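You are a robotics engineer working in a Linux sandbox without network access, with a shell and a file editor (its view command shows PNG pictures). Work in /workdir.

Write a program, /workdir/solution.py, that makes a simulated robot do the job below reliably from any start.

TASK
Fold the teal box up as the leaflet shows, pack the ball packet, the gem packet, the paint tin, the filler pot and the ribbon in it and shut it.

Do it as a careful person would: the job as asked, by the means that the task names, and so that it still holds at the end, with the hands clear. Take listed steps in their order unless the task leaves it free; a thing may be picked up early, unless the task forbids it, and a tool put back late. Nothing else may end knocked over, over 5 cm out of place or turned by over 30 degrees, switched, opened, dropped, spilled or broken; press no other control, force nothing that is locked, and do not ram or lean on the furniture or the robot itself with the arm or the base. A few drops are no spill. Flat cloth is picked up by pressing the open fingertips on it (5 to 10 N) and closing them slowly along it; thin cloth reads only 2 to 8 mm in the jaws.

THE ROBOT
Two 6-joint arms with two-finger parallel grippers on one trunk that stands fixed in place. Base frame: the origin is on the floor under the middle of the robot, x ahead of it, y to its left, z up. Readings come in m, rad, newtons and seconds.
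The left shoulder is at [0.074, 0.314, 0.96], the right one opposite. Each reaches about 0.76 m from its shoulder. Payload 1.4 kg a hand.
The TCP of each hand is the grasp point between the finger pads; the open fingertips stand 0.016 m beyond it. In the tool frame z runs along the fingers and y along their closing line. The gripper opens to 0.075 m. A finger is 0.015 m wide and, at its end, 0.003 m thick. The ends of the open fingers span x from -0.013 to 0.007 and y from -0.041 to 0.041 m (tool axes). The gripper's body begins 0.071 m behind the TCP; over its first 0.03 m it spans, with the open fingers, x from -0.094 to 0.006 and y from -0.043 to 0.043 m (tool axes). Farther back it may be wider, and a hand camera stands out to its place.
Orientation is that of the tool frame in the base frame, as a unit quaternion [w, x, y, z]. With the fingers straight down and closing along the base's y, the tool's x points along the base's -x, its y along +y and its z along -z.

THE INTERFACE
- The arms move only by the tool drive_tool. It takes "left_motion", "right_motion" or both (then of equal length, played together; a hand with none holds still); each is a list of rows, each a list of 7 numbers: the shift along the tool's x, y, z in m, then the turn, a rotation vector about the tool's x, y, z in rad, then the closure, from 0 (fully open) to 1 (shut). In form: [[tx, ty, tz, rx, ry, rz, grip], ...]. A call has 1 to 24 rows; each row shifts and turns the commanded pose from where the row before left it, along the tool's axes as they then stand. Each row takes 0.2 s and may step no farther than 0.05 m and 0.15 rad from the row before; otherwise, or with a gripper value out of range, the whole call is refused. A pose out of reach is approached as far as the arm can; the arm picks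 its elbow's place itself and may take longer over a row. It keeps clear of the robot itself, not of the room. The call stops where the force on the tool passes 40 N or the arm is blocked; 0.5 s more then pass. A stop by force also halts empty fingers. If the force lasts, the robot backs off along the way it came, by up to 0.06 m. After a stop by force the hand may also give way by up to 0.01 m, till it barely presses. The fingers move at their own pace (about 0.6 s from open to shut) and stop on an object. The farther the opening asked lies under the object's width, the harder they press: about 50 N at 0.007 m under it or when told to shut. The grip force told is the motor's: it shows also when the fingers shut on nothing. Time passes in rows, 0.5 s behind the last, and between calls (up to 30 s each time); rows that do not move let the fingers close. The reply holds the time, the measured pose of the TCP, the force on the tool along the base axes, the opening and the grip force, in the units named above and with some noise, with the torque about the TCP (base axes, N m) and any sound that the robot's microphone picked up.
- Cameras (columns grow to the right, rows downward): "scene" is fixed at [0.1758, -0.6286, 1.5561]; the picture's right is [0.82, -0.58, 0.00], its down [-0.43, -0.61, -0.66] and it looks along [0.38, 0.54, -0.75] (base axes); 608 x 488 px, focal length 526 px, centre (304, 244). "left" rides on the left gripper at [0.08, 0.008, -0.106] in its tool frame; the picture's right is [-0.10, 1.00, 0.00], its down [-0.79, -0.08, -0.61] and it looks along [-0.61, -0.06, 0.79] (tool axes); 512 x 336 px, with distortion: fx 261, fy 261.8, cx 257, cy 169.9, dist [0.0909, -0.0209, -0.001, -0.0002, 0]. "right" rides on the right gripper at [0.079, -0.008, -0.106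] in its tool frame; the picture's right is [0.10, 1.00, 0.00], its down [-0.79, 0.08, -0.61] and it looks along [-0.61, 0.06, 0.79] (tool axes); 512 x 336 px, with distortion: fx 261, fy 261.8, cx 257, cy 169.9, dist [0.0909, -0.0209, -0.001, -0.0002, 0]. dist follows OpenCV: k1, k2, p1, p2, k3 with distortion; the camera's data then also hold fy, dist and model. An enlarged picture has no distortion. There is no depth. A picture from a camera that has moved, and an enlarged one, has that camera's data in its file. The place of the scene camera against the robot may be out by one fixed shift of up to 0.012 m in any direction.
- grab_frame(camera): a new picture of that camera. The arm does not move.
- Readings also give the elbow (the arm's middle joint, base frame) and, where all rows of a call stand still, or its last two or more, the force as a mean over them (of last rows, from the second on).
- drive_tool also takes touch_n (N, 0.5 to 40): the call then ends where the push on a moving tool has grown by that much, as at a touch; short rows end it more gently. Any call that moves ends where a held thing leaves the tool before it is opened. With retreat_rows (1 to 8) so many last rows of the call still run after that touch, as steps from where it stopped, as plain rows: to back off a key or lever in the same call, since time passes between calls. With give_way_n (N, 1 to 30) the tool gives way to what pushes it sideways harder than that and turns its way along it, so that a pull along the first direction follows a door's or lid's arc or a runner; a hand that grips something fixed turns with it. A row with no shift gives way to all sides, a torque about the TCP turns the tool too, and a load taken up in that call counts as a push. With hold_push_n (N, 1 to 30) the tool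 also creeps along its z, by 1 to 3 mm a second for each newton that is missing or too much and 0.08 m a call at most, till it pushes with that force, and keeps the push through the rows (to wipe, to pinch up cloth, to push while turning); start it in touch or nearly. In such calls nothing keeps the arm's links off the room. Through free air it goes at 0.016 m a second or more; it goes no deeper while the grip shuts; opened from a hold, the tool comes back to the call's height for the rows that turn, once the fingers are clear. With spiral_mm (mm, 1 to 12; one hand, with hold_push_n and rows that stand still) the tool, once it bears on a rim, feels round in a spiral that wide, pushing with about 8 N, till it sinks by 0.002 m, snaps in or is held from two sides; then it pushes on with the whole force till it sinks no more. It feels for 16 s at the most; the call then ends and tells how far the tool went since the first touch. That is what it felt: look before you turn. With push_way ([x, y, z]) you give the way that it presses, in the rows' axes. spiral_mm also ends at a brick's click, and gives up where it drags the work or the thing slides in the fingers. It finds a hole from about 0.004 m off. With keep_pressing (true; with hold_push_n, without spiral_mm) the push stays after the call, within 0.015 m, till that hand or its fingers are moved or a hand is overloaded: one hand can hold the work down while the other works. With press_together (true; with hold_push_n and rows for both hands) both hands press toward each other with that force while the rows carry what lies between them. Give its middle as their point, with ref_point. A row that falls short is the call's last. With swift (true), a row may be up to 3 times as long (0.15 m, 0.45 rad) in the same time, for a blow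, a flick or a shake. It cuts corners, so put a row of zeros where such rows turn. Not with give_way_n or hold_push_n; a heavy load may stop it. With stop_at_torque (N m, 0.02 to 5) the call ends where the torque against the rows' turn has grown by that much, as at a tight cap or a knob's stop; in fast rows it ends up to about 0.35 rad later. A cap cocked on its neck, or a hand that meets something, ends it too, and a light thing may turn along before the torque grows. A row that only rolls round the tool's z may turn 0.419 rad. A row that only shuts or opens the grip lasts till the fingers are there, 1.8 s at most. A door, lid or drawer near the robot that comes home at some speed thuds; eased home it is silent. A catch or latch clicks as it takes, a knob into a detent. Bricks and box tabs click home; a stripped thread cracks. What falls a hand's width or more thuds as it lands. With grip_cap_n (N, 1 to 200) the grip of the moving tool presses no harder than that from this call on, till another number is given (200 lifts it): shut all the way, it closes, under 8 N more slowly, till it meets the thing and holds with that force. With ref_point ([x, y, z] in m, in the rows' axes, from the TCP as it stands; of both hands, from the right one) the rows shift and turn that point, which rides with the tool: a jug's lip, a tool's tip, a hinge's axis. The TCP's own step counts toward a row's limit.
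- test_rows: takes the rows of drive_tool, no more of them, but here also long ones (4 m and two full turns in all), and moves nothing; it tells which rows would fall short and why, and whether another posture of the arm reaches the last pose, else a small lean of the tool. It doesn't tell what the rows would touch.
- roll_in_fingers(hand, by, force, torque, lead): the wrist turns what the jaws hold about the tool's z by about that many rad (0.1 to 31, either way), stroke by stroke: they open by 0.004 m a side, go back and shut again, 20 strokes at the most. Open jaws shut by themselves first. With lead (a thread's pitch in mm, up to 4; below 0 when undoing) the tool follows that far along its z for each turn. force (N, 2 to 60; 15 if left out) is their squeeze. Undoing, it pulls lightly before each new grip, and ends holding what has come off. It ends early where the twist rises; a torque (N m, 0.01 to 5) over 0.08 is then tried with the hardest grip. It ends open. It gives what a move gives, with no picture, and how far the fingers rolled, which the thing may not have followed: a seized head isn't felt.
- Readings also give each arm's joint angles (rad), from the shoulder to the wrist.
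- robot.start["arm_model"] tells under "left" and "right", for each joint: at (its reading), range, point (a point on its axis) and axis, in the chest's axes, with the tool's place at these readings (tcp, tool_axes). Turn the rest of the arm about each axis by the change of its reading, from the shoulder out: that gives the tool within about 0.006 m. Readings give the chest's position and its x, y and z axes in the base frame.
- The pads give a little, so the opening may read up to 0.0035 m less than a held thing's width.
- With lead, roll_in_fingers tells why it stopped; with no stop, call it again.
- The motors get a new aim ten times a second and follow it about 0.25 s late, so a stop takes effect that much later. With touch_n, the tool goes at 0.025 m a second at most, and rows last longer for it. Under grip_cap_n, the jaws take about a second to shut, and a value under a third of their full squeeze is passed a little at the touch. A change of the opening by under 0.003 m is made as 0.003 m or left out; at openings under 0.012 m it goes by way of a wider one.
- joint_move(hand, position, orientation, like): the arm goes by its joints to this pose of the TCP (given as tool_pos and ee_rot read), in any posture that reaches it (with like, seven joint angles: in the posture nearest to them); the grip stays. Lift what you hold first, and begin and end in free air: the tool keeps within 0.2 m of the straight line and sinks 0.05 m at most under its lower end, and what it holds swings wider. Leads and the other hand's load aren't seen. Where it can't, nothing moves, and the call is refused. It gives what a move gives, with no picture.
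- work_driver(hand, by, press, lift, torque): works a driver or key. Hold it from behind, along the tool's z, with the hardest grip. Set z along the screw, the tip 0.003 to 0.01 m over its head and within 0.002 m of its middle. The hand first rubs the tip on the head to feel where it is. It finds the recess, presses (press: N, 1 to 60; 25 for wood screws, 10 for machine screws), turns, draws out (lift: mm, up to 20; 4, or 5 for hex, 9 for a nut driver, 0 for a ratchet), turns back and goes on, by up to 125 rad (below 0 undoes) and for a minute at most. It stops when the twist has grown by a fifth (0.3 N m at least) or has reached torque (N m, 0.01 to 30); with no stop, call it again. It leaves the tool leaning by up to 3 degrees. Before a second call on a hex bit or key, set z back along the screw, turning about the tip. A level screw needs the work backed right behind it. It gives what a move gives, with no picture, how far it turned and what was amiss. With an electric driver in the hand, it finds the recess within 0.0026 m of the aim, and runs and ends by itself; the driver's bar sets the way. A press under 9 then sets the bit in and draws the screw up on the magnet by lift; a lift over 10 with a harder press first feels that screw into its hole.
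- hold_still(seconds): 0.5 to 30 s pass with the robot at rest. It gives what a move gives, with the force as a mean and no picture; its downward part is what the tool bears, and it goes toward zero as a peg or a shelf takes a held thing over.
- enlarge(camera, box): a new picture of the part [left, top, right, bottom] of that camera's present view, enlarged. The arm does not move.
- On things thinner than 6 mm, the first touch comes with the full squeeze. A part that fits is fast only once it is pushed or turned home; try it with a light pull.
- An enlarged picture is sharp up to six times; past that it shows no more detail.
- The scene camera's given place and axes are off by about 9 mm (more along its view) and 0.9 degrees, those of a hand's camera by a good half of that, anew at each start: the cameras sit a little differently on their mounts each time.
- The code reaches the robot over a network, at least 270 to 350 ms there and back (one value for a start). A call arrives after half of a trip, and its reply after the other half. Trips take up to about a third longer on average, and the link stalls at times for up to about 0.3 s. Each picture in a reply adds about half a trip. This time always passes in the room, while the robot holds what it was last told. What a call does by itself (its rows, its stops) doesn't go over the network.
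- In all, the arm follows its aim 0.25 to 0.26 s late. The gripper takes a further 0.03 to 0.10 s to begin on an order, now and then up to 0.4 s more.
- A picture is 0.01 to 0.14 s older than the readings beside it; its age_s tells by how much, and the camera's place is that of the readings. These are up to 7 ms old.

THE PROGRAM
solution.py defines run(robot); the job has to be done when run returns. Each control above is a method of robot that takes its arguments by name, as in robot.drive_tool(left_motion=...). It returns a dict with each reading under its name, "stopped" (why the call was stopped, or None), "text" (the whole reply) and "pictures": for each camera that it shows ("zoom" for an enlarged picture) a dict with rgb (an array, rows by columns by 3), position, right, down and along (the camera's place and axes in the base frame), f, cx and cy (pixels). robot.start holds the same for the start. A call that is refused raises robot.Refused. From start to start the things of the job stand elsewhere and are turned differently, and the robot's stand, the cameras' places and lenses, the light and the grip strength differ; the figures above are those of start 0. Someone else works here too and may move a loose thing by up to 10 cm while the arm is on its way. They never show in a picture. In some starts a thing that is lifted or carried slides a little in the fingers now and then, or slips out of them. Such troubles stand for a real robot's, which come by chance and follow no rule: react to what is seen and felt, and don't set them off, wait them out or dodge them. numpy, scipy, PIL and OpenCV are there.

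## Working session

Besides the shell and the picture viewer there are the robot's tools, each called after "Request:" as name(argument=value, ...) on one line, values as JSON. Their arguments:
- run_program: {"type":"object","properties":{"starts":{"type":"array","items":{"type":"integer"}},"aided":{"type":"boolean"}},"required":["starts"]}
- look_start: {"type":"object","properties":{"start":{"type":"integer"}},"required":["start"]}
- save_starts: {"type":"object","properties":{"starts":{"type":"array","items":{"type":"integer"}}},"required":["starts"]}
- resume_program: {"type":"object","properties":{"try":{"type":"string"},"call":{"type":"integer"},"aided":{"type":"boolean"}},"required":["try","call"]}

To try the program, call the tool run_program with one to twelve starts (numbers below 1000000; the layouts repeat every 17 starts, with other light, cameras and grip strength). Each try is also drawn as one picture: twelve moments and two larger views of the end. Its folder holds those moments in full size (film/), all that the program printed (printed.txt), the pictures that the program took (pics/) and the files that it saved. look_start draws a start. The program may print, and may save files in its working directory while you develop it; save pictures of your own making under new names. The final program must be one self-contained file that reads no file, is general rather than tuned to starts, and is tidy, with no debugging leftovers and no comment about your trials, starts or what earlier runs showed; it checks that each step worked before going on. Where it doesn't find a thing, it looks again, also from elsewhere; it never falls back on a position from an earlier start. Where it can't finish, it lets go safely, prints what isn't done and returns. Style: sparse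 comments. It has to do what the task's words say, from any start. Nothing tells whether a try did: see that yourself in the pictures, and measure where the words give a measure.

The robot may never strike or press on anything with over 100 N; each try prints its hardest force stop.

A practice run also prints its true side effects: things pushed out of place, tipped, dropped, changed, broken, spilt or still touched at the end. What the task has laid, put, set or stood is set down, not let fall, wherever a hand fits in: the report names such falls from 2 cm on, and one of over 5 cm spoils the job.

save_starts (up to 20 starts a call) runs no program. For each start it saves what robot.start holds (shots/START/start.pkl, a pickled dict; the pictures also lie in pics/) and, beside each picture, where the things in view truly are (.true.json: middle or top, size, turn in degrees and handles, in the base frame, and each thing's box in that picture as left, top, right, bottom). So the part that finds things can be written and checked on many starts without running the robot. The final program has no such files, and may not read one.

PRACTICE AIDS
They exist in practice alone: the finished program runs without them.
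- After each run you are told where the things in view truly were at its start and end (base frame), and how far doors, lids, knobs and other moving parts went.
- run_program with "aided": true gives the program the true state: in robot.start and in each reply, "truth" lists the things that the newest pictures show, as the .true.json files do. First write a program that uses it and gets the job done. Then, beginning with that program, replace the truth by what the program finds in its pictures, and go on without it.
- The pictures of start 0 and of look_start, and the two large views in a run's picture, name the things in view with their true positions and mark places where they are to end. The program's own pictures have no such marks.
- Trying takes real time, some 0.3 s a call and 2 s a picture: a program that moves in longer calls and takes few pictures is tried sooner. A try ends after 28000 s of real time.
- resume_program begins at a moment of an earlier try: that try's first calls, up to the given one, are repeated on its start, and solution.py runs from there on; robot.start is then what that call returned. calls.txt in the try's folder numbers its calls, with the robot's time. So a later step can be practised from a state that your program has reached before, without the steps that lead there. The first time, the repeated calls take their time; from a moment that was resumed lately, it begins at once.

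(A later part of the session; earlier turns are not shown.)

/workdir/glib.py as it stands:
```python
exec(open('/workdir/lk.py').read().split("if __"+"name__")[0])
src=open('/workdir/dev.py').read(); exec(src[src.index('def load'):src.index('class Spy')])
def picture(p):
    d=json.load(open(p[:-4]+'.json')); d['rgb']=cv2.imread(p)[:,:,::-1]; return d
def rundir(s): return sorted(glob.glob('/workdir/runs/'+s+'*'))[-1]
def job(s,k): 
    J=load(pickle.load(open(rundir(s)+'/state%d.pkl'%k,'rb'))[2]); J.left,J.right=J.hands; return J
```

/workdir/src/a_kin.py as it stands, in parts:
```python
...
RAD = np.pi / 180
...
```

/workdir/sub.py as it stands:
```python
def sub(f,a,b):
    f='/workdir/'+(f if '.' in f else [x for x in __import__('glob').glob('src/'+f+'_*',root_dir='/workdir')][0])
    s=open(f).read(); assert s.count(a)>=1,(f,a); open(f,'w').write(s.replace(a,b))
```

```bash
cd /workdir && cat /tmp/rl.py; python3 /tmp/rl.py 074,075,076 far near | head -80
```

```text
exec(open('/workdir/glib.py').read())
src=open('/workdir/dev.py').read(); exec(src[src.index('TN='):src.index('def short')])
from collections import defaultdict
G=defaultdict(list)
for run in sorted(sum((glob.glob('/workdir/runs/'+p+'*') for p in sys.argv[1].split(',')),[])):
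    tag=run[14:]; calls=pickle.load(open(run+'/calls.pkl','rb')); L=looks(tag)
    for i,(n,name,kw,r) in enumerate(calls):
        if kw.get('grip_cap_n')==8 and 'right_motion' in kw and calls[i-1][2].get('grip_cap_n')!=8:
            j=next((j for j in range(i,min(i+14,len(calls))) if calls[j][1]=='hold_still'),None)
            if j is None: continue
            a=[l for l in L if l['n']<n][-1]; b=[l for l in L if l['n']>n]
            if not b or not b[0]['unsure']: continue
            c=list(b[0]['unsure'])[-1]; ok=next((l for l in b if l['fit'][4]),b[0])
            s=' '.join('%.1f/%.0f'%(calls[k][3]['right_gripper_width']*1e3,calls[k][3]['right_gripper_force']) for k in range(i,j))
            p0,p1=[read_pose(calls[k][3],'right') for k in (j-2,j-1)]
            G[c].append('%s #%d x%.0f %.0f->%.0f lean%.0f  %s'%(tag[1:3]+'_'+tag[9:],n,a['fit'][0][0,3]*1e3,a['fit'][1][c],ok['fit'][1][c],gap(p0,p1)[1]/RAD,s))
for c in sys.argv[2:]:
    print(c,len(G[c])); print('\n'.join(G[c]))
far 52
74_17 #119 x401 1->4 lean38  51.1/5 50.0/14 49.7/20 45.0/0
74_17 #137 x396 4->21 lean38  50.0/9 49.7/20 48.2/13
74_18 #46 x398 -0->15 lean40  51.5/19 51.5/21 49.5/10
74_19 #117 x402 0->15 lean38  50.6/8 49.1/13 48.6/22 47.3/14
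74_20 #42 x431 0->17 lean39  50.0/5 47.9/10 47.6/24 46.9/20
74_22 #46 x369 -0->17 lean40  51.3/6 50.5/17 48.7/15
74_23 #45 x380 -0->18 lean37  54.2/22 53.6/18 51.2/5
74_25 #115 x408 0->14 lean38  51.2/8 50.8/23 47.7/6
74_26 #113 x401 0->19 lean39  51.8/12 51.8/22 48.8/6
74_28 #46 x357 0->17 lean39  52.9/12 52.9/24 49.6/5
74_29 #110 x403 1->5 lean38  51.5/11 49.3/11 49.3/23 43.6/0
74_29 #128 x398 5->23 lean39  49.3/17 49.3/24 46.1/11
74_31 #46 x400 -0->3 lean39  50.0/10 49.6/24 45.2/0
74_31 #61 x392 3->21 lean39  52.0/5 50.0/11 50.0/24 49.2/20
74_33 #129 x402 1->4 lean38  51.7/6 49.9/12 49.9/20 45.1/0
74_33 #147 x397 4->21 lean38  50.8/10 49.9/15 48.8/10
75_17 #119 x418 1->18 lean39  51.1/9 50.0/15 47.9/5
75_20 #42 x431 0->18 lean39  49.7/2 48.3/15 48.3/14
75_21 #46 x396 -0->19 lean39  52.6/11 52.6/23 48.6/8
75_22 #46 x368 -0->17 lean39  52.2/12 51.9/24 49.0/6
75_23 #46 x381 -0->18 lean37  54.4/6 53.6/18 51.4/6
75_24 #46 x399 0->17 lean38  53.3/21 53.3/21 50.0/4
75_27 #46 x375 0->10 lean39  53.4/7 53.0/22 49.0/0
75_27 #61 x370 10->25 lean39  51.2/5 49.8/15 48.6/8
75_30 #131 x404 1->3 lean38  51.7/5 49.6/12 49.3/23 44.9/0
75_30 #149 x398 3->21 lean38  51.0/12 49.8/16 48.7/10
75_32 #46 x352 -0->1 lean37  51.5/6 50.2/16 47.3/0
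75_32 #63 x341 1->3 lean38  50.7/8 49.7/15 46.3/0
75_32 #80 x329 3->4 lean38  53.8/4 50.7/4 49.9/16 46.0/0
75_32 #98 x319 4->4 lean37  56.7/5 54.1/1 52.0/11 52.0/21 47.3/0
75_32 #117 x308 4->21 lean38  51.2/10 51.2/21 48.4/6
75_34 #117 x414 1->18 lean38  52.1/7 51.8/15 49.8/5
75_43 #115 x404 1->5 lean38  50.3/8 49.2/17 44.8/0
75_43 #132 x395 5->23 lean39  50.0/10 49.6/22 47.7/11
75_48 #45 x400 -0->19 lean39  51.7/11 50.4/15 49.5/10
76_17 #101 x419 1->19 lean38  51.1/5 50.0/15 49.0/15
76_29 #113 x415 1->17 lean38  49.7/0 49.3/24 48.6/14
76_30 #98 x406 1->1 lean38  53.1/12 52.9/23 44.5/0
76_30 #113 x399 1->3 lean2  52.7/12 50.6/12 49.3/16 43.3/0 42.6/0
76_30 #133 x391 3->23 lean39  49.3/17 49.3/24 48.1/17
76_31 #46 x400 -0->17 lean39  51.2/9 50.4/18 48.4/14
76_32 #46 x351 0->3 lean5  54.3/5 51.2/3 49.9/14 43.4/0 42.6/0
76_32 #64 x339 3->20 lean38  54.1/5 51.0/5 49.9/16 48.1/14
76_33 #97 x407 1->18 lean38  52.9/6 52.7/20 48.5/15
76_35 #46 x396 -0->16 lean39  50.3/7 49.6/16 48.5/16
76_36 #113 x405 1->4 lean1  50.0/11 49.6/23 40.7/0 40.0/0
76_36 #131 x396 4->22 lean39  51.8/10 50.3/14 48.5/10
76_37 #44 x433 0->18 lean39  49.8/14 49.6/24 48.2/17
76_38 #46 x400 0->3 lean39  53.3/22 53.3/23 44.2/0
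76_38 #63 x393 3->21 lean39  53.6/10 53.3/23 49.4/15
76_43 #98 x405 1->18 lean39  50.0/12 49.6/22 48.1/13
76_48 #46 x400 -0->17 lean39  52.6/12 52.5/24 48.1/18
near 36
74_17 #47 x505 -0->13 lean35  54.7/7 51.8/7 50.0/11 50.0/20 49.7/18
74_18 #98 x403 2->16 lean38  55.4/8 51.9/3 49.0/6 48.6/21 48.3/18
74_19 #46 x449 0->19 lean37  53.9/11 53.5/23 50.6/7
74_20 #94 x404 1->20 lean38  56.7/5 53.9/6 53.6/24 50.4/5
74_22 #116 x398 1->20 lean39  60.3/5 57.4/6 54.2/5 52.8/16 51.0/5
74_23 #97 x400 1->18 lean37  54.4/7 54.0/23 51.6/7
74_25 #47 x455 -0->19 lean38  50.0/6 49.3/17 48.5/12
74_26 #46 x479 -0->18 lean38  49.8/6 49.5/22 48.2/14
74_28 #93 x362 1->19 lean38  54.0/12 53.3/19 51.1/4
74_29 #44 x499 -0->14 lean32  49.7/10 49.7/24 48.2/15
74_31 #120 x401 2->19 lean39  56.4/6 53.6/7 50.4/8 49.6/18 47.2/8
74_33 #44 x488 0->17 lean37  52.2/10 51.7/18 49.9/8
75_17 #46 x505 -0->14 lean35  56.5/5 53.6/6 50.4/3 49.3/15 48.2/10
75_20 #91 x404 1->19 lean39  53.6/5 51.4/6 51.1/24 48.3/11
75_21 #95 x402 1->17 lean39  57.0/5 53.8/5 51.9/13 51.9/23 48.9/6
75_22 #93 x398 1->19 lean39  60.3/5 57.1/4 53.9/6 52.5/16 50.8/6
75_23 #95 x400 1->20 lean37  54.0/7 53.2/17 51.6/7
75_24 #95 x401 1->20 lean38  57.3/6 54.0/6 51.4/7 50.7/16 48.8/14
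75_27 #110 x399 1->18 lean39  52.9/7 52.5/21 50.0/6
75_30 #45 x457 0->18 lean36  55.0/5 52.9/11 51.7/16 50.2/7
75_34 #47 x505 -0->14 lean35  56.8/5 53.8/6 50.7/5 49.3/13 49.3/20 47.0/11
75_43 #46 x477 0->17 lean38  53.6/6 50.7/6 50.0/16 48.8/10
75_48 #126 x402 2->20 lean39  49.9/9 49.6/24 48.1/22
76_17 #47 x505 -0->13 lean35  51.5/9 50.8/14 50.4/20 49.7/15
76_29 #44 x499 -0->12 lean32  56.5/7 52.9/4 50.0/7 49.3/18 48.6/14
76_29 #61 x501 12->22 lean32  50.0/16 48.6/24 48.2/16
```

```bash
cd /workdir && cat sub.py && cat mk.py && python3 - <<'E'
from sub import sub
sub('f','''        self.upright = 0 if self.way != "roll" else -7 * RAD if crease == "far" else -4 * RAD
''','''        # a roll begins with the outer finger lower by the card's thickness; pressing tilts the wrist away from the robot
        self.upright = 0 if self.way != "roll" else -2 * RAD if crease == "far" else -4 * RAD
''')
E
./mk.py -u 2 && echo built
```

```text
def sub(f,a,b):
    f='/workdir/'+(f if '.' in f else [x for x in __import__('glob').glob('src/'+f+'_*',root_dir='/workdir')][0])
    s=open(f).read(); assert s.count(a)>=1,(f,a); open(f,'w').write(s.replace(a,b))
#!/usr/bin/env python3
"""mk.py [-r run state] [-u until] [-v level] [extra.py]: dev build; mk.py final: plain build"""
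import sys,glob,base64,zlib,pickle,py_compile
a=sys.argv[1:]; s=''.join(open(f).read() for f in sorted(glob.glob('/workdir/src/*.py')))
if a!=['final']:
    s+=open('/workdir/dev.py').read()
    while a:
        k=a.pop(0)
        if k=='-r':
            pre=a.pop(0); st=a.pop(0)
            for run in sorted(glob.glob('/workdir/runs/'+pre+'*')):
                if not glob.glob(run+'/state%s.pkl'%st): continue
                b=open(run+'/state%s.pkl'%st,'rb').read()
                s+='RESUME.append(%r)\n'%base64.b64encode(zlib.compress(b)).decode(); print('resume',run,'call',pickle.loads(b)[0])
        elif k=='-u': s+='UNTIL=%s\n'%a.pop(0)
        elif k=='-v': s+='VERBOSE=%s\n'%a.pop(0)
        else: s+=open(k).read()
open('/workdir/solution.py','w').write(s); py_compile.compile('/workdir/solution.py',doraise=True)
built
```

Request:
run_program(starts=[29,30,31,32,33,36,38,43,27,39,44,26], aided=true)

```text
start 29: the program ran to its end; ended at 433 s after 214 calls; force stops 0; side effects: none; picture: runs/078_start29/film.png
truly, at the start (base frame, m): teal box middle [0.503, -0.131, 0.741], turned 169.0 degrees; ball packet middle [0.491, 0.269, 0.758], turned 65.0 degrees; teal box inside top [0.503, -0.133, 0.743], turned 169.0 degrees; gem packet middle [0.58, 0.272, 0.757], turned 65.0 degrees; paint tin middle [0.623, 0.165, 0.758], turned 65.0 degrees; filler pot middle [0.656, 0.237, 0.758], turned 65.0 degrees; ribbon middle [0.547, 0.199, 0.757], turned 65.0 degrees; teal box right side middle [0.397, -0.111, 0.741], turned to -0.0 degrees (shut 90.0, open 0.0); teal box right front ear middle [0.417, -0.001, 0.741], turned to -0.0 degrees (shut 90.0, open 0.0); supplies board middle [0.553, 0.24, 0.758], turned 65.0 degrees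; teal box right back ear middle [0.376, -0.222, 0.741], turned to 0.0 degrees (shut 90.0, open 0.0); teal box front wall middle [0.524, -0.02, 0.741], turned to -0.0 degrees (shut 90.0, open 0.0); teal box wall top middle [0.529, 0.01, 0.741], turned to -0.0 degrees (shut 90.0, open 0.0); teal box inner wall middle [0.535, 0.039, 0.741], turned to -0.0 degrees (shut 90.0, open 0.0); teal box back wall middle [0.482, -0.243, 0.741], turned to -0.0 degrees (shut 90.0, open 0.0); teal box right lid wing middle [0.366, -0.334, 0.741], turned to 0.0 degrees (shut 90.0, open 0.0)
truly, at the end (base frame, m): teal box middle [0.412, -0.165, 0.742], turned 180.0 degrees; ball packet middle [0.491, 0.269, 0.758], turned 65.0 degrees; teal box inside top [0.412, -0.167, 0.743], turned 180.0 degrees; gem packet middle [0.58, 0.272, 0.757], turned 65.0 degrees; paint tin middle [0.623, 0.165, 0.758], turned 65.0 degrees; filler pot middle [0.656, 0.237, 0.758], turned 65.0 degrees; ribbon middle [0.547, 0.199, 0.757], turned 65.0 degrees; teal box right side middle [0.327, -0.165, 0.768], turned to 81.7 degrees (shut 90.0, open 0.0); teal box right back ear middle [0.326, -0.278, 0.768], turned to -0.3 degrees (shut 90.0, open 0.0); teal box right front ear middle [0.327, -0.053, 0.768], turned to -0.3 degrees (shut 90.0, open 0.0); teal box back wall middle [0.412, -0.279, 0.741], turned to -0.0 degrees (shut 90.0, open 0.0); teal box front wall middle [0.413, -0.052, 0.742], turned to 0.0 degrees (shut 90.0, open 0.0); teal box left side middle [0.496, -0.166, 0.768], turned to 83.8 degrees (shut 90.0, open 0.0); teal box wall top middle [0.413, -0.022, 0.742], turned to 0.0 degrees (shut 90.0, open 0.0); teal box left back ear middle [0.496, -0.278, 0.768], turned to -1.0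 degrees (shut 90.0, open 0.0); teal box left front ear middle [0.497, -0.053, 0.768], turned to -1.0 degrees (shut 90.0, open 0.0)
truly, parts that move: teal box right side turns from 90 (shut) to 0 (open) degrees: -0 at the start, -0 to 138 on the way, 81.7 at the end; teal box right front ear turns from 90 (shut) to 0 (open) degrees: -0 at the start, -6.9 to -0 on the way, -0.3 at the end; teal box right back ear turns from 90 (shut) to 0 (open) degrees: 0 at the start, -6.9 to 0 on the way, -0.3 at the end; teal box front wall turns from 90 (shut) to 0 (open) degrees: -0 at the start, -0 to 0.4 on the way, 0 at the end; teal box wall top turns from 90 (shut) to 0 (open) degrees: -0 at the start, -0 to -0 on the way, 0 at the end; teal box inner wall turns from 90 (shut) to 0 (open) degrees: -0 at the start, -0 to -0 on the way, 0 at the end; teal box back wall turns from 90 (shut) to 0 (open) degrees: -0 at the start, -0.3 to 0.5 on the way, -0 at the end; teal box right lid wing turns from 90 (shut) to 0 (open) degrees: 0 at the start, 0 to 0 on the way, 0 at the end

start 30: the program ran to its end; ended at 286 s after 131 calls; force stops 0; side effects: none; picture: runs/078_start30/film.png
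truly, at the start (base frame, m): teal box middle [0.465, -0.131, 0.741], turned 157.0 degrees; ball packet middle [0.428, 0.271, 0.758], turned 76.0 degrees; teal box inside top [0.464, -0.132, 0.743], turned 157.0 degrees; gem packet middle [0.515, 0.29, 0.757], turned 76.0 degrees; paint tin middle [0.576, 0.192, 0.758], turned 76.0 degrees; filler pot middle [0.596, 0.269, 0.758], turned 76.0 degrees; ribbon middle [0.496, 0.212, 0.757], turned 76.0 degrees; teal box right side middle [0.365, -0.088, 0.741], turned to -0.0 degrees (shut 90.0, open 0.0); teal box right front ear middle [0.41, 0.015, 0.741], turned to -0.0 degrees (shut 90.0, open 0.0); teal box right back ear middle [0.321, -0.192, 0.741], turned to 0.0 degrees (shut 90.0, open 0.0); teal box front wall middle [0.509, -0.027, 0.741], turned to -0.0 degrees (shut 90.0, open 0.0); teal box back wall middle [0.421, -0.235, 0.741], turned to -0.0 degrees (shut 90.0, open 0.0); teal box right lid wing middle [0.287, -0.299, 0.741], turned to 0.0 degrees (shut 90.0, open 0.0); teal box wall top middle [0.521, 0.001, 0.741], turned to -0.0 degrees (shut 90.0, open 0.0); teal box inner wall middle [0.532, 0.028, 0.741], turned to -0.0 degrees (shut 90.0, open 0.0); teal box lid middle [0.378, -0.334, 0.741], turned to 0.0 degrees (shut 90.0, open 0.0)
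truly, at the end (base frame, m): teal box middle [0.42, -0.167, 0.742], turned -178.0 degrees; ball packet middle [0.428, 0.271, 0.758], turned 76.0 degrees; teal box inside top [0.42, -0.168, 0.743], turned -178.0 degrees; gem packet middle [0.515, 0.29, 0.757], turned 76.0 degrees; paint tin middle [0.576, 0.192, 0.758], turned 76.0 degrees; filler pot middle [0.596, 0.269, 0.758], turned 76.0 degrees; ribbon middle [0.496, 0.212, 0.757], turned 76.0 degrees; teal box left side middle [0.503, -0.165, 0.768], turned to 86.7 degrees (shut 90.0, open 0.0); teal box left back ear middle [0.512, -0.276, 0.768], turned to -10.6 degrees (shut 90.0, open 0.0); teal box left front ear middle [0.506, -0.052, 0.768], turned to -10.4 degrees (shut 90.0, open 0.0); teal box back wall middle [0.423, -0.28, 0.742], turned to -0.0 degrees (shut 90.0, open 0.0); teal box front wall middle [0.417, -0.053, 0.742], turned to 0.0 degrees (shut 90.0, open 0.0); leaflet middle [0.73, -0.204, 0.873], turned -100.0 degrees; teal box wall top middle [0.416, -0.024, 0.742], turned to -0.0 degrees (shut 90.0, open 0.0); teal box right side middle [0.33, -0.169, 0.767], turned to 69.6 degrees (shut 90.0, open 0.0); teal box inner wall middle [0.416, 0.006, 0.742], turned to -0.0 degrees (shut 90.0, open 0.0)
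truly, parts that move: teal box right side turns from 90 (shut) to 0 (open) degrees: -0 at the start, -0 to 120.3 on the way, 69.6 at the end; teal box right front ear turns from 90 (shut) to 0 (open) degrees: -0 at the start, -0 to -0 on the way, 0 at the end; teal box right back ear turns from 90 (shut) to 0 (open) degrees: 0 at the start, 0 to 0 on the way, 0 at the end; teal box front wall turns from 90 (shut) to 0 (open) degrees: -0 at the start, -0 to 0.3 on the way, 0 at the end; teal box back wall turns from 90 (shut) to 0 (open) degrees: -0 at the start, -0.3 to 0.3 on the way, -0 at the end; teal box right lid wing turns from 90 (shut) to 0 (open) degrees: 0 at the start, 0 to 0 on the way, 0 at the end; teal box wall top turns from 90 (shut) to 0 (open) degrees: -0 at the start, -0 to -0 on the way, -0 at the end; teal box inner wall turns from 90 (shut) to 0 (open) degrees: -0 at the start, -0 to -0 on the way, -0 at the end

start 31: the program ran to its end; ended at 322 s after 164 calls; force stops 0; side effects: none; picture: runs/078_start31/film.png
truly, at the start (base frame, m): teal box middle [0.4, -0.221, 0.741], turned 176.0 degrees; ball packet middle [0.499, 0.128, 0.758], turned -136.0 degrees; teal box inside top [0.4, -0.223, 0.743], turned 176.0 degrees; gem packet middle [0.415, 0.158, 0.757], turned -136.0 degrees; paint tin middle [0.415, 0.273, 0.758], turned -136.0 degrees; filler pot middle [0.358, 0.218, 0.758], turned -136.0 degrees; ribbon middle [0.473, 0.213, 0.757], turned -136.0 degrees; teal box right front ear middle [0.299, -0.102, 0.741], turned to -0.0 degrees (shut 90.0, open 0.0); teal box front wall middle [0.407, -0.108, 0.741], turned to -0.0 degrees (shut 90.0, open 0.0); teal box right side middle [0.292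, -0.214, 0.741], turned to -0.0 degrees (shut 90.0, open 0.0); teal box wall top middle [0.409, -0.078, 0.741], turned to -0.0 degrees (shut 90.0, open 0.0); teal box inner wall middle [0.411, -0.049, 0.741], turned to -0.0 degrees (shut 90.0, open 0.0); supplies board middle [0.452, 0.177, 0.758], turned -136.0 degrees; teal box left front ear middle [0.515, -0.115, 0.741], turned to -0.0 degrees (shut 90.0, open 0.0); teal box right back ear middle [0.285, -0.327, 0.741], turned to 0.0 degrees (shut 90.0, open 0.0); teal box left side middle [0.508, -0.228, 0.741], turned to -0.0 degrees (shut 90.0, open 0.0)
truly, at the end (base frame, m): teal box middle [0.389, -0.236, 0.742], turned 178.0 degrees; ball packet middle [0.499, 0.128, 0.758], turned -136.0 degrees; teal box inside top [0.389, -0.238, 0.743], turned 178.0 degrees; gem packet middle [0.415, 0.158, 0.757], turned -136.0 degrees; paint tin middle [0.415, 0.273, 0.758], turned -136.0 degrees; filler pot middle [0.358, 0.218, 0.758], turned -136.0 degrees; ribbon middle [0.473, 0.213, 0.757], turned -136.0 degrees; teal box right side middle [0.302, -0.232, 0.767], turned to 76.6 degrees (shut 90.0, open 0.0); teal box right back ear middle [0.297, -0.345, 0.767], turned to 0.1 degrees (shut 90.0, open 0.0); teal box right front ear middle [0.307, -0.12, 0.767], turned to 0.3 degrees (shut 90.0, open 0.0); teal box back wall middle [0.385, -0.349, 0.742], turned to -0.0 degrees (shut 90.0, open 0.0); teal box front wall middle [0.394, -0.123, 0.742], turned to 0.0 degrees (shut 90.0, open 0.0); teal box left side middle [0.474, -0.239, 0.768], turned to 82.7 degrees (shut 90.0, open 0.0); teal box wall top middle [0.395, -0.093, 0.742], turned to -0.0 degrees (shut 90.0, open 0.0); teal box left back ear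 middle [0.47, -0.352, 0.768], turned to -1.0 degrees (shut 90.0, open 0.0); teal box left front ear middle [0.479, -0.127, 0.768], turned to -1.0 degrees (shut 90.0, open 0.0)
truly, parts that move: teal box right front ear turns from 90 (shut) to 0 (open) degrees: -0 at the start, -0 to 0.4 on the way, 0.3 at the end; teal box front wall turns from 90 (shut) to 0 (open) degrees: -0 at the start, -0 to 0.4 on the way, 0 at the end; teal box right side turns from 90 (shut) to 0 (open) degrees: -0 at the start, -0 to 130.3 on the way, 76.6 at the end; teal box wall top turns from 90 (shut) to 0 (open) degrees: -0 at the start, -0 to -0 on the way, -0 at the end; teal box inner wall turns from 90 (shut) to 0 (open) degrees: -0 at the start, -0 to -0 on the way, -0 at the end; teal box left front ear turns from 90 (shut) to 0 (open) degrees: -0 at the start, -10 to -0 on the way, -1 at the end; teal box right back ear turns from 90 (shut) to 0 (open) degrees: 0 at the start, 0 to 0.1 on the way, 0.1 at the end; teal box left side turns from 90 (shut) to 0 (open) degrees: -0 at the start, -0 to 141 on the way, 82.7 at the end

start 32: the program ran to its end; ended at 336 s after 162 calls; force stops 0; side effects: none; picture: runs/078_start32/film.png
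truly, at the start (base frame, m): teal box middle [0.363, -0.133, 0.741], turned -164.0 degrees; ball packet middle [0.441, 0.253, 0.758], turned 125.0 degrees; teal box inside top [0.364, -0.134, 0.743], turned -164.0 degrees; gem packet middle [0.483, 0.331, 0.757], turned 125.0 degrees; paint tin middle [0.597, 0.313, 0.758], turned 125.0 degrees; filler pot middle [0.551, 0.379, 0.758], turned 125.0 degrees; ribbon middle [0.529, 0.266, 0.757], turned 125.0 degrees; teal box right front ear middle [0.228, -0.054, 0.741], turned to -0.0 degrees (shut 90.0, open 0.0); teal box front wall middle [0.332, -0.024, 0.741], turned to -0.0 degrees (shut 90.0, open 0.0); teal box wall top middle [0.324, 0.005, 0.741], turned to -0.0 degrees (shut 90.0, open 0.0); teal box inner wall middle [0.316, 0.033, 0.741], turned to -0.0 degrees (shut 90.0, open 0.0); supplies board middle [0.496, 0.292, 0.758], turned 125.0 degrees; teal box right side middle [0.259, -0.163, 0.741], turned to -0.0 degrees (shut 90.0, open 0.0); teal box left front ear middle [0.436, 0.005, 0.741], turned to -0.0 degrees (shut 90.0, open 0.0); teal box left side middle [0.467, -0.103, 0.741], turned to -0.0 degrees (shut 90.0, open 0.0); teal box right back ear middle [0.291, -0.271, 0.741], turned to 0.0 degrees (shut 90.0, open 0.0)
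truly, at the end (base frame, m): teal box middle [0.407, -0.169, 0.742], turned 179.0 degrees; ball packet middle [0.441, 0.253, 0.758], turned 125.0 degrees; teal box inside top [0.407, -0.171, 0.743], turned 179.0 degrees; gem packet middle [0.483, 0.331, 0.757], turned 125.0 degrees; paint tin middle [0.597, 0.313, 0.758], turned 125.0 degrees; filler pot middle [0.551, 0.379, 0.758], turned 125.0 degrees; ribbon middle [0.529, 0.266, 0.757], turned 125.0 degrees; teal box left side middle [0.493, -0.171, 0.768], turned to 81.6 degrees (shut 90.0, open 0.0); teal box left back ear middle [0.491, -0.283, 0.768], turned to -1.4 degrees (shut 90.0, open 0.0); teal box left front ear middle [0.495, -0.058, 0.768], turned to -1.4 degrees (shut 90.0, open 0.0); leaflet middle [0.665, -0.104, 0.873], turned -89.0 degrees; teal box back wall middle [0.405, -0.282, 0.741], turned to -0.0 degrees (shut 90.0, open 0.0); teal box front wall middle [0.409, -0.056, 0.742], turned to 0.0 degrees (shut 90.0, open 0.0); teal box wall top middle [0.41, -0.026, 0.742], turned to 0.0 degrees (shut 90.0, open 0.0); teal box right side middle [0.319, -0.167, 0.767], turned to 76.4 degrees (shut 90.0, open 0.0); teal box inner wall middle [0.411, 0.004, 0.742], turned to 0.1 degrees (shut 90.0, open 0.0)
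truly, parts that move: teal box right front ear turns from 90 (shut) to 0 (open) degrees: -0 at the start, -0 to -0 on the way, 0 at the end; teal box front wall turns from 90 (shut) to 0 (open) degrees: -0 at the start, -0 to 2 on the way, 0 at the end; teal box wall top turns from 90 (shut) to 0 (open) degrees: -0 at the start, -0 to -0 on the way, 0 at the end; teal box inner wall turns from 90 (shut) to 0 (open) degrees: -0 at the start, -0 to 0.1 on the way, 0.1 at the end; teal box right side turns from 90 (shut) to 0 (open) degrees: -0 at the start, -0 to 130.6 on the way, 76.4 at the end; teal box left front ear turns from 90 (shut) to 0 (open) degrees: -0 at the start, -5.4 to -0 on the way, -1.4 at the end; teal box left side turns from 90 (shut) to 0 (open) degrees: -0 at the start, -0 to 138.4 on the way, 81.6 at the end; teal box right back ear turns from 90 (shut) to 0 (open) degrees: 0 at the start, 0 to 0.5 on the way, 0.3 at the end

start 33: the program ran to its end; ended at 300 s after 144 calls; force stops 0; side effects: none; picture: runs/078_start33/film.png
truly, at the start (base frame, m): teal box middle [0.497, -0.162, 0.741], turned 164.0 degrees; ball packet middle [0.517, 0.182, 0.758], turned -109.0 degrees; teal box inside top [0.497, -0.164, 0.743], turned 164.0 degrees; gem packet middle [0.429, 0.17, 0.757], turned -109.0 degrees; paint tin middle [0.376, 0.272, 0.758], turned -109.0 degrees; filler pot middle [0.35, 0.196, 0.758], turned -109.0 degrees; ribbon middle [0.454, 0.246, 0.757], turned -109.0 degrees; teal box right side middle [0.393, -0.131, 0.741], turned to -0.0 degrees (shut 90.0, open 0.0); teal box right front ear middle [0.425, -0.024, 0.741], turned to -0.0 degrees (shut 90.0, open 0.0); supplies board middle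 [0.453, 0.204, 0.758], turned -109.0 degrees; teal box right back ear middle [0.362, -0.239, 0.741], turned to 0.0 degrees (shut 90.0, open 0.0); teal box front wall middle [0.529, -0.053, 0.741], turned to -0.0 degrees (shut 90.0, open 0.0); teal box wall top middle [0.538, -0.025, 0.741], turned to -0.0 degrees (shut 90.0, open 0.0); teal box back wall middle [0.465, -0.271, 0.741], turned to -0.0 degrees (shut 90.0, open 0.0); teal box inner wall middle [0.546, 0.004, 0.741], turned to -0.0 degrees (shut 90.0, open 0.0); teal box right lid wing middle [0.34, -0.35, 0.741], turned to 0.0 degrees (shut 90.0, open 0.0)
truly, at the end (base frame, m): teal box middle [0.417, -0.18, 0.742], turned -179.0 degrees; ball packet middle [0.517, 0.182, 0.758], turned -109.0 degrees; teal box inside top [0.417, -0.182, 0.743], turned -179.0 degrees; gem packet middle [0.429, 0.17, 0.757], turned -109.0 degrees; paint tin middle [0.376, 0.272, 0.758], turned -109.0 degrees; filler pot middle [0.35, 0.196, 0.758], turned -109.0 degrees; ribbon middle [0.454, 0.246, 0.757], turned -109.0 degrees; teal box right side middle [0.325, -0.181, 0.766], turned to 67.7 degrees (shut 90.0, open 0.0); teal box right back ear middle [0.327, -0.294, 0.766], turned to 0.0 degrees (shut 90.0, open 0.0); teal box right front ear middle [0.323, -0.069, 0.766], turned to -0.0 degrees (shut 90.0, open 0.0); teal box back wall middle [0.419, -0.293, 0.742], turned to 0.0 degrees (shut 90.0, open 0.0); teal box front wall middle [0.415, -0.067, 0.742], turned to 0.0 degrees (shut 90.0, open 0.0); teal box left side middle [0.5, -0.178, 0.768], turned to 85.9 degrees (shut 90.0, open 0.0); teal box wall top middle [0.414, -0.037, 0.742], turned to -0.0 degrees (shut 90.0, open 0.0); teal box left back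 ear middle [0.506, -0.291, 0.768], turned to -8.2 degrees (shut 90.0, open 0.0); teal box left front ear middle [0.502, -0.066, 0.768], turned to -8.0 degrees (shut 90.0, open 0.0)
truly, parts that move: teal box right side turns from 90 (shut) to 0 (open) degrees: -0 at the start, -0 to 117.5 on the way, 67.7 at the end; teal box right front ear turns from 90 (shut) to 0 (open) degrees: -0 at the start, -0 to -0 on the way, -0 at the end; teal box right back ear turns from 90 (shut) to 0 (open) degrees: 0 at the start, 0 to 0 on the way, 0 at the end; teal box front wall turns from 90 (shut) to 0 (open) degrees: -0 at the start, -0 to 0.2 on the way, 0 at the end; teal box wall top turns from 90 (shut) to 0 (open) degrees: -0 at the start, -0 to -0 on the way, -0 at the end; teal box back wall turns from 90 (shut) to 0 (open) degrees: -0 at the start, -0 to 0.2 on the way, 0 at the end; teal box inner wall turns from 90 (shut) to 0 (open) degrees: -0 at the start, -0 to -0 on the way, -0 at the end; teal box right lid wing turns from 90 (shut) to 0 (open) degrees: 0 at the start, 0 to 0.3 on the way, 0.3 at the end

start 36: the program ran to its end; ended at 324 s after 163 calls; force stops 0; side effects: none; picture: runs/078_start36/film.png
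truly, at the start (base frame, m): teal box middle [0.464, -0.191, 0.741], turned 162.0 degrees; ball packet middle [0.401, 0.278, 0.758], turned 47.0 degrees; teal box inside top [0.464, -0.193, 0.743], turned 162.0 degrees; gem packet middle [0.487, 0.253, 0.757], turned 47.0 degrees; paint tin middle [0.493, 0.138, 0.758], turned 47.0 degrees; filler pot middle [0.548, 0.196, 0.758], turned 47.0 degrees; ribbon middle [0.432, 0.195, 0.757], turned 47.0 degrees; supplies board middle [0.451, 0.232, 0.758], turned 47.0 degrees; teal box right side middle [0.361, -0.157, 0.741], turned to -0.0 degrees (shut 90.0, open 0.0); teal box right front ear middle [0.397, -0.05, 0.741], turned to -0.0 degrees (shut 90.0, open 0.0); teal box right back ear middle [0.326, -0.264, 0.741], turned to 0.0 degrees (shut 90.0, open 0.0); teal box front wall middle [0.499, -0.083, 0.741], turned to -0.0 degrees (shut 90.0, open 0.0); teal box wall top middle [0.509, -0.055, 0.741], turned to -0.0 degrees (shut 90.0, open 0.0); teal box inner wall middle [0.518, -0.027, 0.741], turned to -0.0 degrees (shut 90.0, open 0.0); teal box back wall middle [0.429, -0.299, 0.741], turned to -0.0 degrees (shut 90.0, open 0.0); teal box right lid wing middle [0.301, -0.374, 0.741], turned to 0.0 degrees (shut 90.0, open 0.0)
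truly, at the end (base frame, m): teal box middle [0.409, -0.184, 0.742], turned -178.0 degrees; ball packet middle [0.401, 0.278, 0.758], turned 47.0 degrees; teal box inside top [0.409, -0.186, 0.743], turned -178.0 degrees; gem packet middle [0.487, 0.253, 0.757], turned 47.0 degrees; paint tin middle [0.493, 0.138, 0.758], turned 47.0 degrees; filler pot middle [0.548, 0.196, 0.758], turned 47.0 degrees; ribbon middle [0.432, 0.195, 0.757], turned 47.0 degrees; teal box left side middle [0.493, -0.181, 0.768], turned to 83.3 degrees (shut 90.0, open 0.0); teal box left back ear middle [0.498, -0.293, 0.768], turned to -1.4 degrees (shut 90.0, open 0.0); teal box left front ear middle [0.489, -0.069, 0.768], turned to -1.4 degrees (shut 90.0, open 0.0); teal box back wall middle [0.413, -0.298, 0.741], turned to -0.0 degrees (shut 90.0, open 0.0); teal box front wall middle [0.404, -0.071, 0.742], turned to 0.0 degrees (shut 90.0, open 0.0); teal box wall top middle [0.403, -0.041, 0.742], turned to -0.1 degrees (shut 90.0, open 0.0); teal box right side middle [0.318, -0.188, 0.767], turned to 70.7 degrees (shut 90.0, open 0.0); teal box inner wall middle [0.402, -0.012, 0.742], turned to -0.0 degrees (shut 90.0, open 0.0); teal box right back ear middle [0.323, -0.301, 0.767], turned to 0.0 degrees (shut 90.0, open 0.0)
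truly, parts that move: teal box right side turns from 90 (shut) to 0 (open) degrees: -0 at the start, -0 to 122.8 on the way, 70.7 at the end; teal box right front ear turns from 90 (shut) to 0 (open) degrees: -0 at the start, -0 to -0 on the way, 0 at the end; teal box right back ear turns from 90 (shut) to 0 (open) degrees: 0 at the start, 0 to 0 on the way, 0 at the end; teal box front wall turns from 90 (shut) to 0 (open) degrees: -0 at the start, -0 to 1.9 on the way, 0 at the end; teal box wall top turns from 90 (shut) to 0 (open) degrees: -0 at the start, -0.1 to -0 on the way, -0.1 at the end; teal box inner wall turns from 90 (shut) to 0 (open) degrees: -0 at the start, -0 to -0 on the way, -0 at the end; teal box back wall turns from 90 (shut) to 0 (open) degrees: -0 at the start, -0 to 2.5 on the way, -0 at the end; teal box right lid wing turns from 90 (shut) to 0 (open) degrees: 0 at the start, 0 to 0.3 on the way, 0.3 at the end

start 38: the program ran to its end; ended at 282 s after 137 calls; force stops 0; side effects: none; picture: runs/078_start38/film.png
truly, at the start (base frame, m): teal box middle [0.4, -0.189, 0.741], turned 152.0 degrees; ball packet middle [0.481, 0.148, 0.758], turned 132.0 degrees; teal box inside top [0.4, -0.19, 0.743], turned 152.0 degrees; gem packet middle [0.514, 0.231, 0.757], turned 132.0 degrees; paint tin middle [0.63, 0.226, 0.758], turned 132.0 degrees; filler pot middle [0.576, 0.286, 0.758], turned 132.0 degrees; ribbon middle [0.567, 0.171, 0.757], turned 132.0 degrees; teal box right side middle [0.304, -0.139, 0.741], turned to -0.0 degrees (shut 90.0, open 0.0); teal box right front ear middle [0.357, -0.039, 0.741], turned to -0.0 degrees (shut 90.0, open 0.0); teal box right back ear middle [0.253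, -0.239, 0.741], turned to 0.0 degrees (shut 90.0, open 0.0); teal box front wall middle [0.453, -0.088, 0.741], turned to -0.0 degrees (shut 90.0, open 0.0); teal box wall top middle [0.467, -0.062, 0.741], turned to -0.0 degrees (shut 90.0, open 0.0); teal box inner wall middle [0.48, -0.036, 0.741], turned to -0.0 degrees (shut 90.0, open 0.0); teal box back wall middle [0.348, -0.289, 0.741], turned to -0.0 degrees (shut 90.0, open 0.0); supplies board middle [0.532, 0.193, 0.758], turned 132.0 degrees; teal box right lid wing middle [0.21, -0.343, 0.741], turned to 0.0 degrees (shut 90.0, open 0.0)
truly, at the end (base frame, m): teal box middle [0.391, -0.214, 0.742], turned 179.0 degrees; ball packet middle [0.481, 0.148, 0.758], turned 132.0 degrees; teal box inside top [0.391, -0.215, 0.743], turned 179.0 degrees; gem packet middle [0.514, 0.231, 0.757], turned 132.0 degrees; paint tin middle [0.63, 0.226, 0.758], turned 132.0 degrees; filler pot middle [0.576, 0.286, 0.758], turned 132.0 degrees; ribbon middle [0.567, 0.171, 0.757], turned 132.0 degrees; teal box right side middle [0.303, -0.212, 0.767], turned to 76.7 degrees (shut 90.0, open 0.0); teal box right back ear middle [0.301, -0.324, 0.767], turned to 0.3 degrees (shut 90.0, open 0.0); teal box right front ear middle [0.306, -0.099, 0.767], turned to 0.0 degrees (shut 90.0, open 0.0); teal box back wall middle [0.388, -0.327, 0.742], turned to -0.0 degrees (shut 90.0, open 0.0); teal box front wall middle [0.393, -0.101, 0.742], turned to 0.2 degrees (shut 90.0, open 0.0); teal box left side middle [0.474, -0.216, 0.768], turned to 85.8 degrees (shut 90.0, open 0.0); teal box wall top middle [0.394, -0.071, 0.742], turned to -0.0 degrees (shut 90.0, open 0.0); teal box left back ear middle [0.476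, -0.328, 0.768], turned to -9.9 degrees (shut 90.0, open 0.0); teal box left front ear middle [0.482, -0.104, 0.768], turned to -9.7 degrees (shut 90.0, open 0.0)
truly, parts that move: teal box right side turns from 90 (shut) to 0 (open) degrees: -0 at the start, -0 to 130.5 on the way, 76.7 at the end; teal box right front ear turns from 90 (shut) to 0 (open) degrees: -0 at the start, -0 to 0.1 on the way, 0 at the end; teal box right back ear turns from 90 (shut) to 0 (open) degrees: 0 at the start, 0 to 0.6 on the way, 0.3 at the end; teal box front wall turns from 90 (shut) to 0 (open) degrees: -0 at the start, -0 to 0.4 on the way, 0.2 at the end; teal box wall top turns from 90 (shut) to 0 (open) degrees: -0 at the start, -0 to -0 on the way, -0 at the end; teal box inner wall turns from 90 (shut) to 0 (open) degrees: -0 at the start, -0 to -0 on the way, -0 at the end; teal box back wall turns from 90 (shut) to 0 (open) degrees: -0 at the start, -0 to 0.8 on the way, -0 at the end; teal box right lid wing turns from 90 (shut) to 0 (open) degrees: 0 at the start, 0 to 0 on the way, 0 at the end

start 43: the program ran to its end; ended at 340 s after 166 calls; force stops 0; side effects: none; picture: runs/078_start43/film.png
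truly, at the start (base frame, m): teal box middle [0.48, -0.189, 0.741], turned 168.0 degrees; ball packet middle [0.686, 0.229, 0.758], turned -77.0 degrees; teal box inside top [0.48, -0.191, 0.743], turned 168.0 degrees; gem packet middle [0.617, 0.171, 0.757], turned -77.0 degrees; paint tin middle [0.518, 0.23, 0.758], turned -77.0 degrees; filler pot middle [0.537, 0.152, 0.758], turned -77.0 degrees; ribbon middle [0.599, 0.249, 0.757], turned -77.0 degrees; teal box right side middle [0.374, -0.167, 0.741], turned to -0.0 degrees (shut 90.0, open 0.0); teal box right front ear middle [0.397, -0.057, 0.741], turned to -0.0 degrees (shut 90.0, open 0.0); teal box right back ear middle [0.351, -0.278, 0.741], turned to 0.0 degrees (shut 90.0, open 0.0); teal box front wall middle [0.503, -0.078, 0.741], turned to -0.0 degrees (shut 90.0, open 0.0); teal box wall top middle [0.509, -0.049, 0.741], turned to -0.0 degrees (shut 90.0, open 0.0); teal box inner wall middle [0.515, -0.02, 0.741], turned to -0.0 degrees (shut 90.0, open 0.0); teal box back wall middle [0.457, -0.3, 0.741], turned to -0.0 degrees (shut 90.0, open 0.0); supplies board middle [0.62, 0.213, 0.758], turned -77.0 degrees; teal box right lid wing middle [0.339, -0.39, 0.741], turned to 0.0 degrees (shut 90.0, open 0.0)
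truly, at the end (base frame, m): teal box middle [0.412, -0.163, 0.742], turned -180.0 degrees; ball packet middle [0.686, 0.229, 0.758], turned -77.0 degrees; teal box inside top [0.412, -0.165, 0.743], turned -180.0 degrees; gem packet middle [0.617, 0.171, 0.757], turned -77.0 degrees; paint tin middle [0.518, 0.23, 0.758], turned -77.0 degrees; filler pot middle [0.537, 0.152, 0.758], turned -77.0 degrees; ribbon middle [0.599, 0.249, 0.757], turned -77.0 degrees; teal box right side middle [0.327, -0.164, 0.768], turned to 81.8 degrees (shut 90.0, open 0.0); teal box right back ear middle [0.327, -0.276, 0.768], turned to -0.2 degrees (shut 90.0, open 0.0); teal box right front ear middle [0.326, -0.051, 0.768], turned to -0.2 degrees (shut 90.0, open 0.0); teal box back wall middle [0.412, -0.277, 0.742], turned to -0.0 degrees (shut 90.0, open 0.0); teal box front wall middle [0.412, -0.05, 0.742], turned to 0.0 degrees (shut 90.0, open 0.0); teal box left side middle [0.496, -0.163, 0.768], turned to 85.6 degrees (shut 90.0, open 0.0); teal box wall top middle [0.412, -0.02, 0.742], turned to -0.0 degrees (shut 90.0, open 0.0); teal box left back ear middle [0.5, -0.275, 0.768], turned to -8.1 degrees (shut 90.0, open 0.0); teal box left front ear middle [0.499, -0.051, 0.768], turned to -7.9 degrees (shut 90.0, open 0.0)
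truly, parts that move: teal box right side turns from 90 (shut) to 0 (open) degrees: -0 at the start, -0 to 138.2 on the way, 81.8 at the end; teal box right front ear turns from 90 (shut) to 0 (open) degrees: -0 at the start, -7.3 to -0 on the way, -0.2 at the end; teal box right back ear turns from 90 (shut) to 0 (open) degrees: 0 at the start, -7.3 to 0 on the way, -0.2 at the end; teal box front wall turns from 90 (shut) to 0 (open) degrees: -0 at the start, -0 to 0.4 on the way, 0 at the end; teal box wall top turns from 90 (shut) to 0 (open) degrees: -0 at the start, -0 to -0 on the way, -0 at the end; teal box inner wall turns from 90 (shut) to 0 (open) degrees: -0 at the start, -0 to -0 on the way, -0 at the end; teal box back wall turns from 90 (shut) to 0 (open) degrees: -0 at the start, -0.6 to 0.4 on the way, -0 at the end; teal box right lid wing turns from 90 (shut) to 0 (open) degrees: 0 at the start, 0 to 0 on the way, 0 at the end

start 27: the program ran to its end; ended at 359 s after 177 calls; force stops 0; side effects: none; picture: runs/078_start27/film.png
truly, at the start (base frame, m): teal box middle [0.379, -0.173, 0.741], turned -162.0 degrees; ball packet middle [0.435, 0.218, 0.758], turned 98.0 degrees; teal box inside top [0.379, -0.175, 0.743], turned -162.0 degrees; gem packet middle [0.508, 0.269, 0.757], turned 98.0 degrees; paint tin middle [0.602, 0.201, 0.758], turned 98.0 degrees; filler pot middle [0.591, 0.28, 0.758], turned 98.0 degrees; ribbon middle [0.52, 0.19, 0.757], turned 98.0 degrees; teal box front wall middle [0.343, -0.066, 0.741], turned to -0.0 degrees (shut 90.0, open 0.0); teal box wall top middle [0.334, -0.037, 0.741], turned to -0.0 degrees (shut 90.0, open 0.0); teal box right front ear middle [0.241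, -0.1, 0.741], turned to -0.0 degrees (shut 90.0, open 0.0); teal box inner wall middle [0.324, -0.009, 0.741], turned to -0.0 degrees (shut 90.0, open 0.0); teal box right side middle [0.276, -0.207, 0.741], turned to -0.0 degrees (shut 90.0, open 0.0); teal box left front ear middle [0.446, -0.032, 0.741], turned to -0.0 degrees (shut 90.0, open 0.0); teal box left side middle [0.481, -0.139, 0.741], turned to -0.0 degrees (shut 90.0, open 0.0); teal box back wall middle [0.414, -0.281, 0.741], turned to -0.0 degrees (shut 90.0, open 0.0); teal box right back ear middle [0.311, -0.314, 0.741], turned to 0.0 degrees (shut 90.0, open 0.0)
truly, at the end (base frame, m): teal box middle [0.394, -0.17, 0.742], turned 178.0 degrees; ball packet middle [0.435, 0.218, 0.758], turned 98.0 degrees; teal box inside top [0.394, -0.172, 0.743], turned 178.0 degrees; paint tin middle [0.602, 0.201, 0.758], turned 98.0 degrees; filler pot middle [0.591, 0.28, 0.758], turned 98.0 degrees; ribbon middle [0.52, 0.19, 0.757], turned 98.0 degrees; teal box left side middle [0.479, -0.173, 0.768], turned to 82.3 degrees (shut 90.0, open 0.0); teal box left back ear middle [0.476, -0.286, 0.768], turned to -1.4 degrees (shut 90.0, open 0.0); teal box left front ear middle [0.485, -0.061, 0.768], turned to -1.4 degrees (shut 90.0, open 0.0); leaflet middle [0.682, -0.175, 0.873], turned -85.0 degrees; teal box back wall middle [0.39, -0.283, 0.742], turned to -0.2 degrees (shut 90.0, open 0.0); teal box front wall middle [0.399, -0.057, 0.742], turned to 0.3 degrees (shut 90.0, open 0.0); teal box wall top middle [0.4, -0.027, 0.742], turned to -0.0 degrees (shut 90.0, open 0.0); teal box right side middle [0.306, -0.166, 0.767], turned to 75.6 degrees (shut 90.0, open 0.0); teal box inner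 wall middle [0.401, 0.003, 0.742], turned to -0.0 degrees (shut 90.0, open 0.0); teal box right back ear middle [0.302, -0.279, 0.767], turned to 0.1 degrees (shut 90.0, open 0.0)
truly, parts that move: teal box front wall turns from 90 (shut) to 0 (open) degrees: -0 at the start, -0 to 2 on the way, 0.3 at the end; teal box wall top turns from 90 (shut) to 0 (open) degrees: -0 at the start, -0 to -0 on the way, -0 at the end; teal box right front ear turns from 90 (shut) to 0 (open) degrees: -0 at the start, -0 to 0.1 on the way, 0 at the end; teal box inner wall turns from 90 (shut) to 0 (open) degrees: -0 at the start, -0 to -0 on the way, -0 at the end; teal box right side turns from 90 (shut) to 0 (open) degrees: -0 at the start, -0 to 129.5 on the way, 75.6 at the end; teal box left front ear turns from 90 (shut) to 0 (open) degrees: -0 at the start, -7 to -0 on the way, -1.4 at the end; teal box left side turns from 90 (shut) to 0 (open) degrees: -0 at the start, -0 to 139.6 on the way, 82.3 at the end; teal box back wall turns from 90 (shut) to 0 (open) degrees: -0 at the start, -0.2 to 2.2 on the way, -0.2 at the end

start 39: the program ran to its end; ended at 357 s after 183 calls; force stops 0; side effects: none; picture: runs/078_start39/film.png
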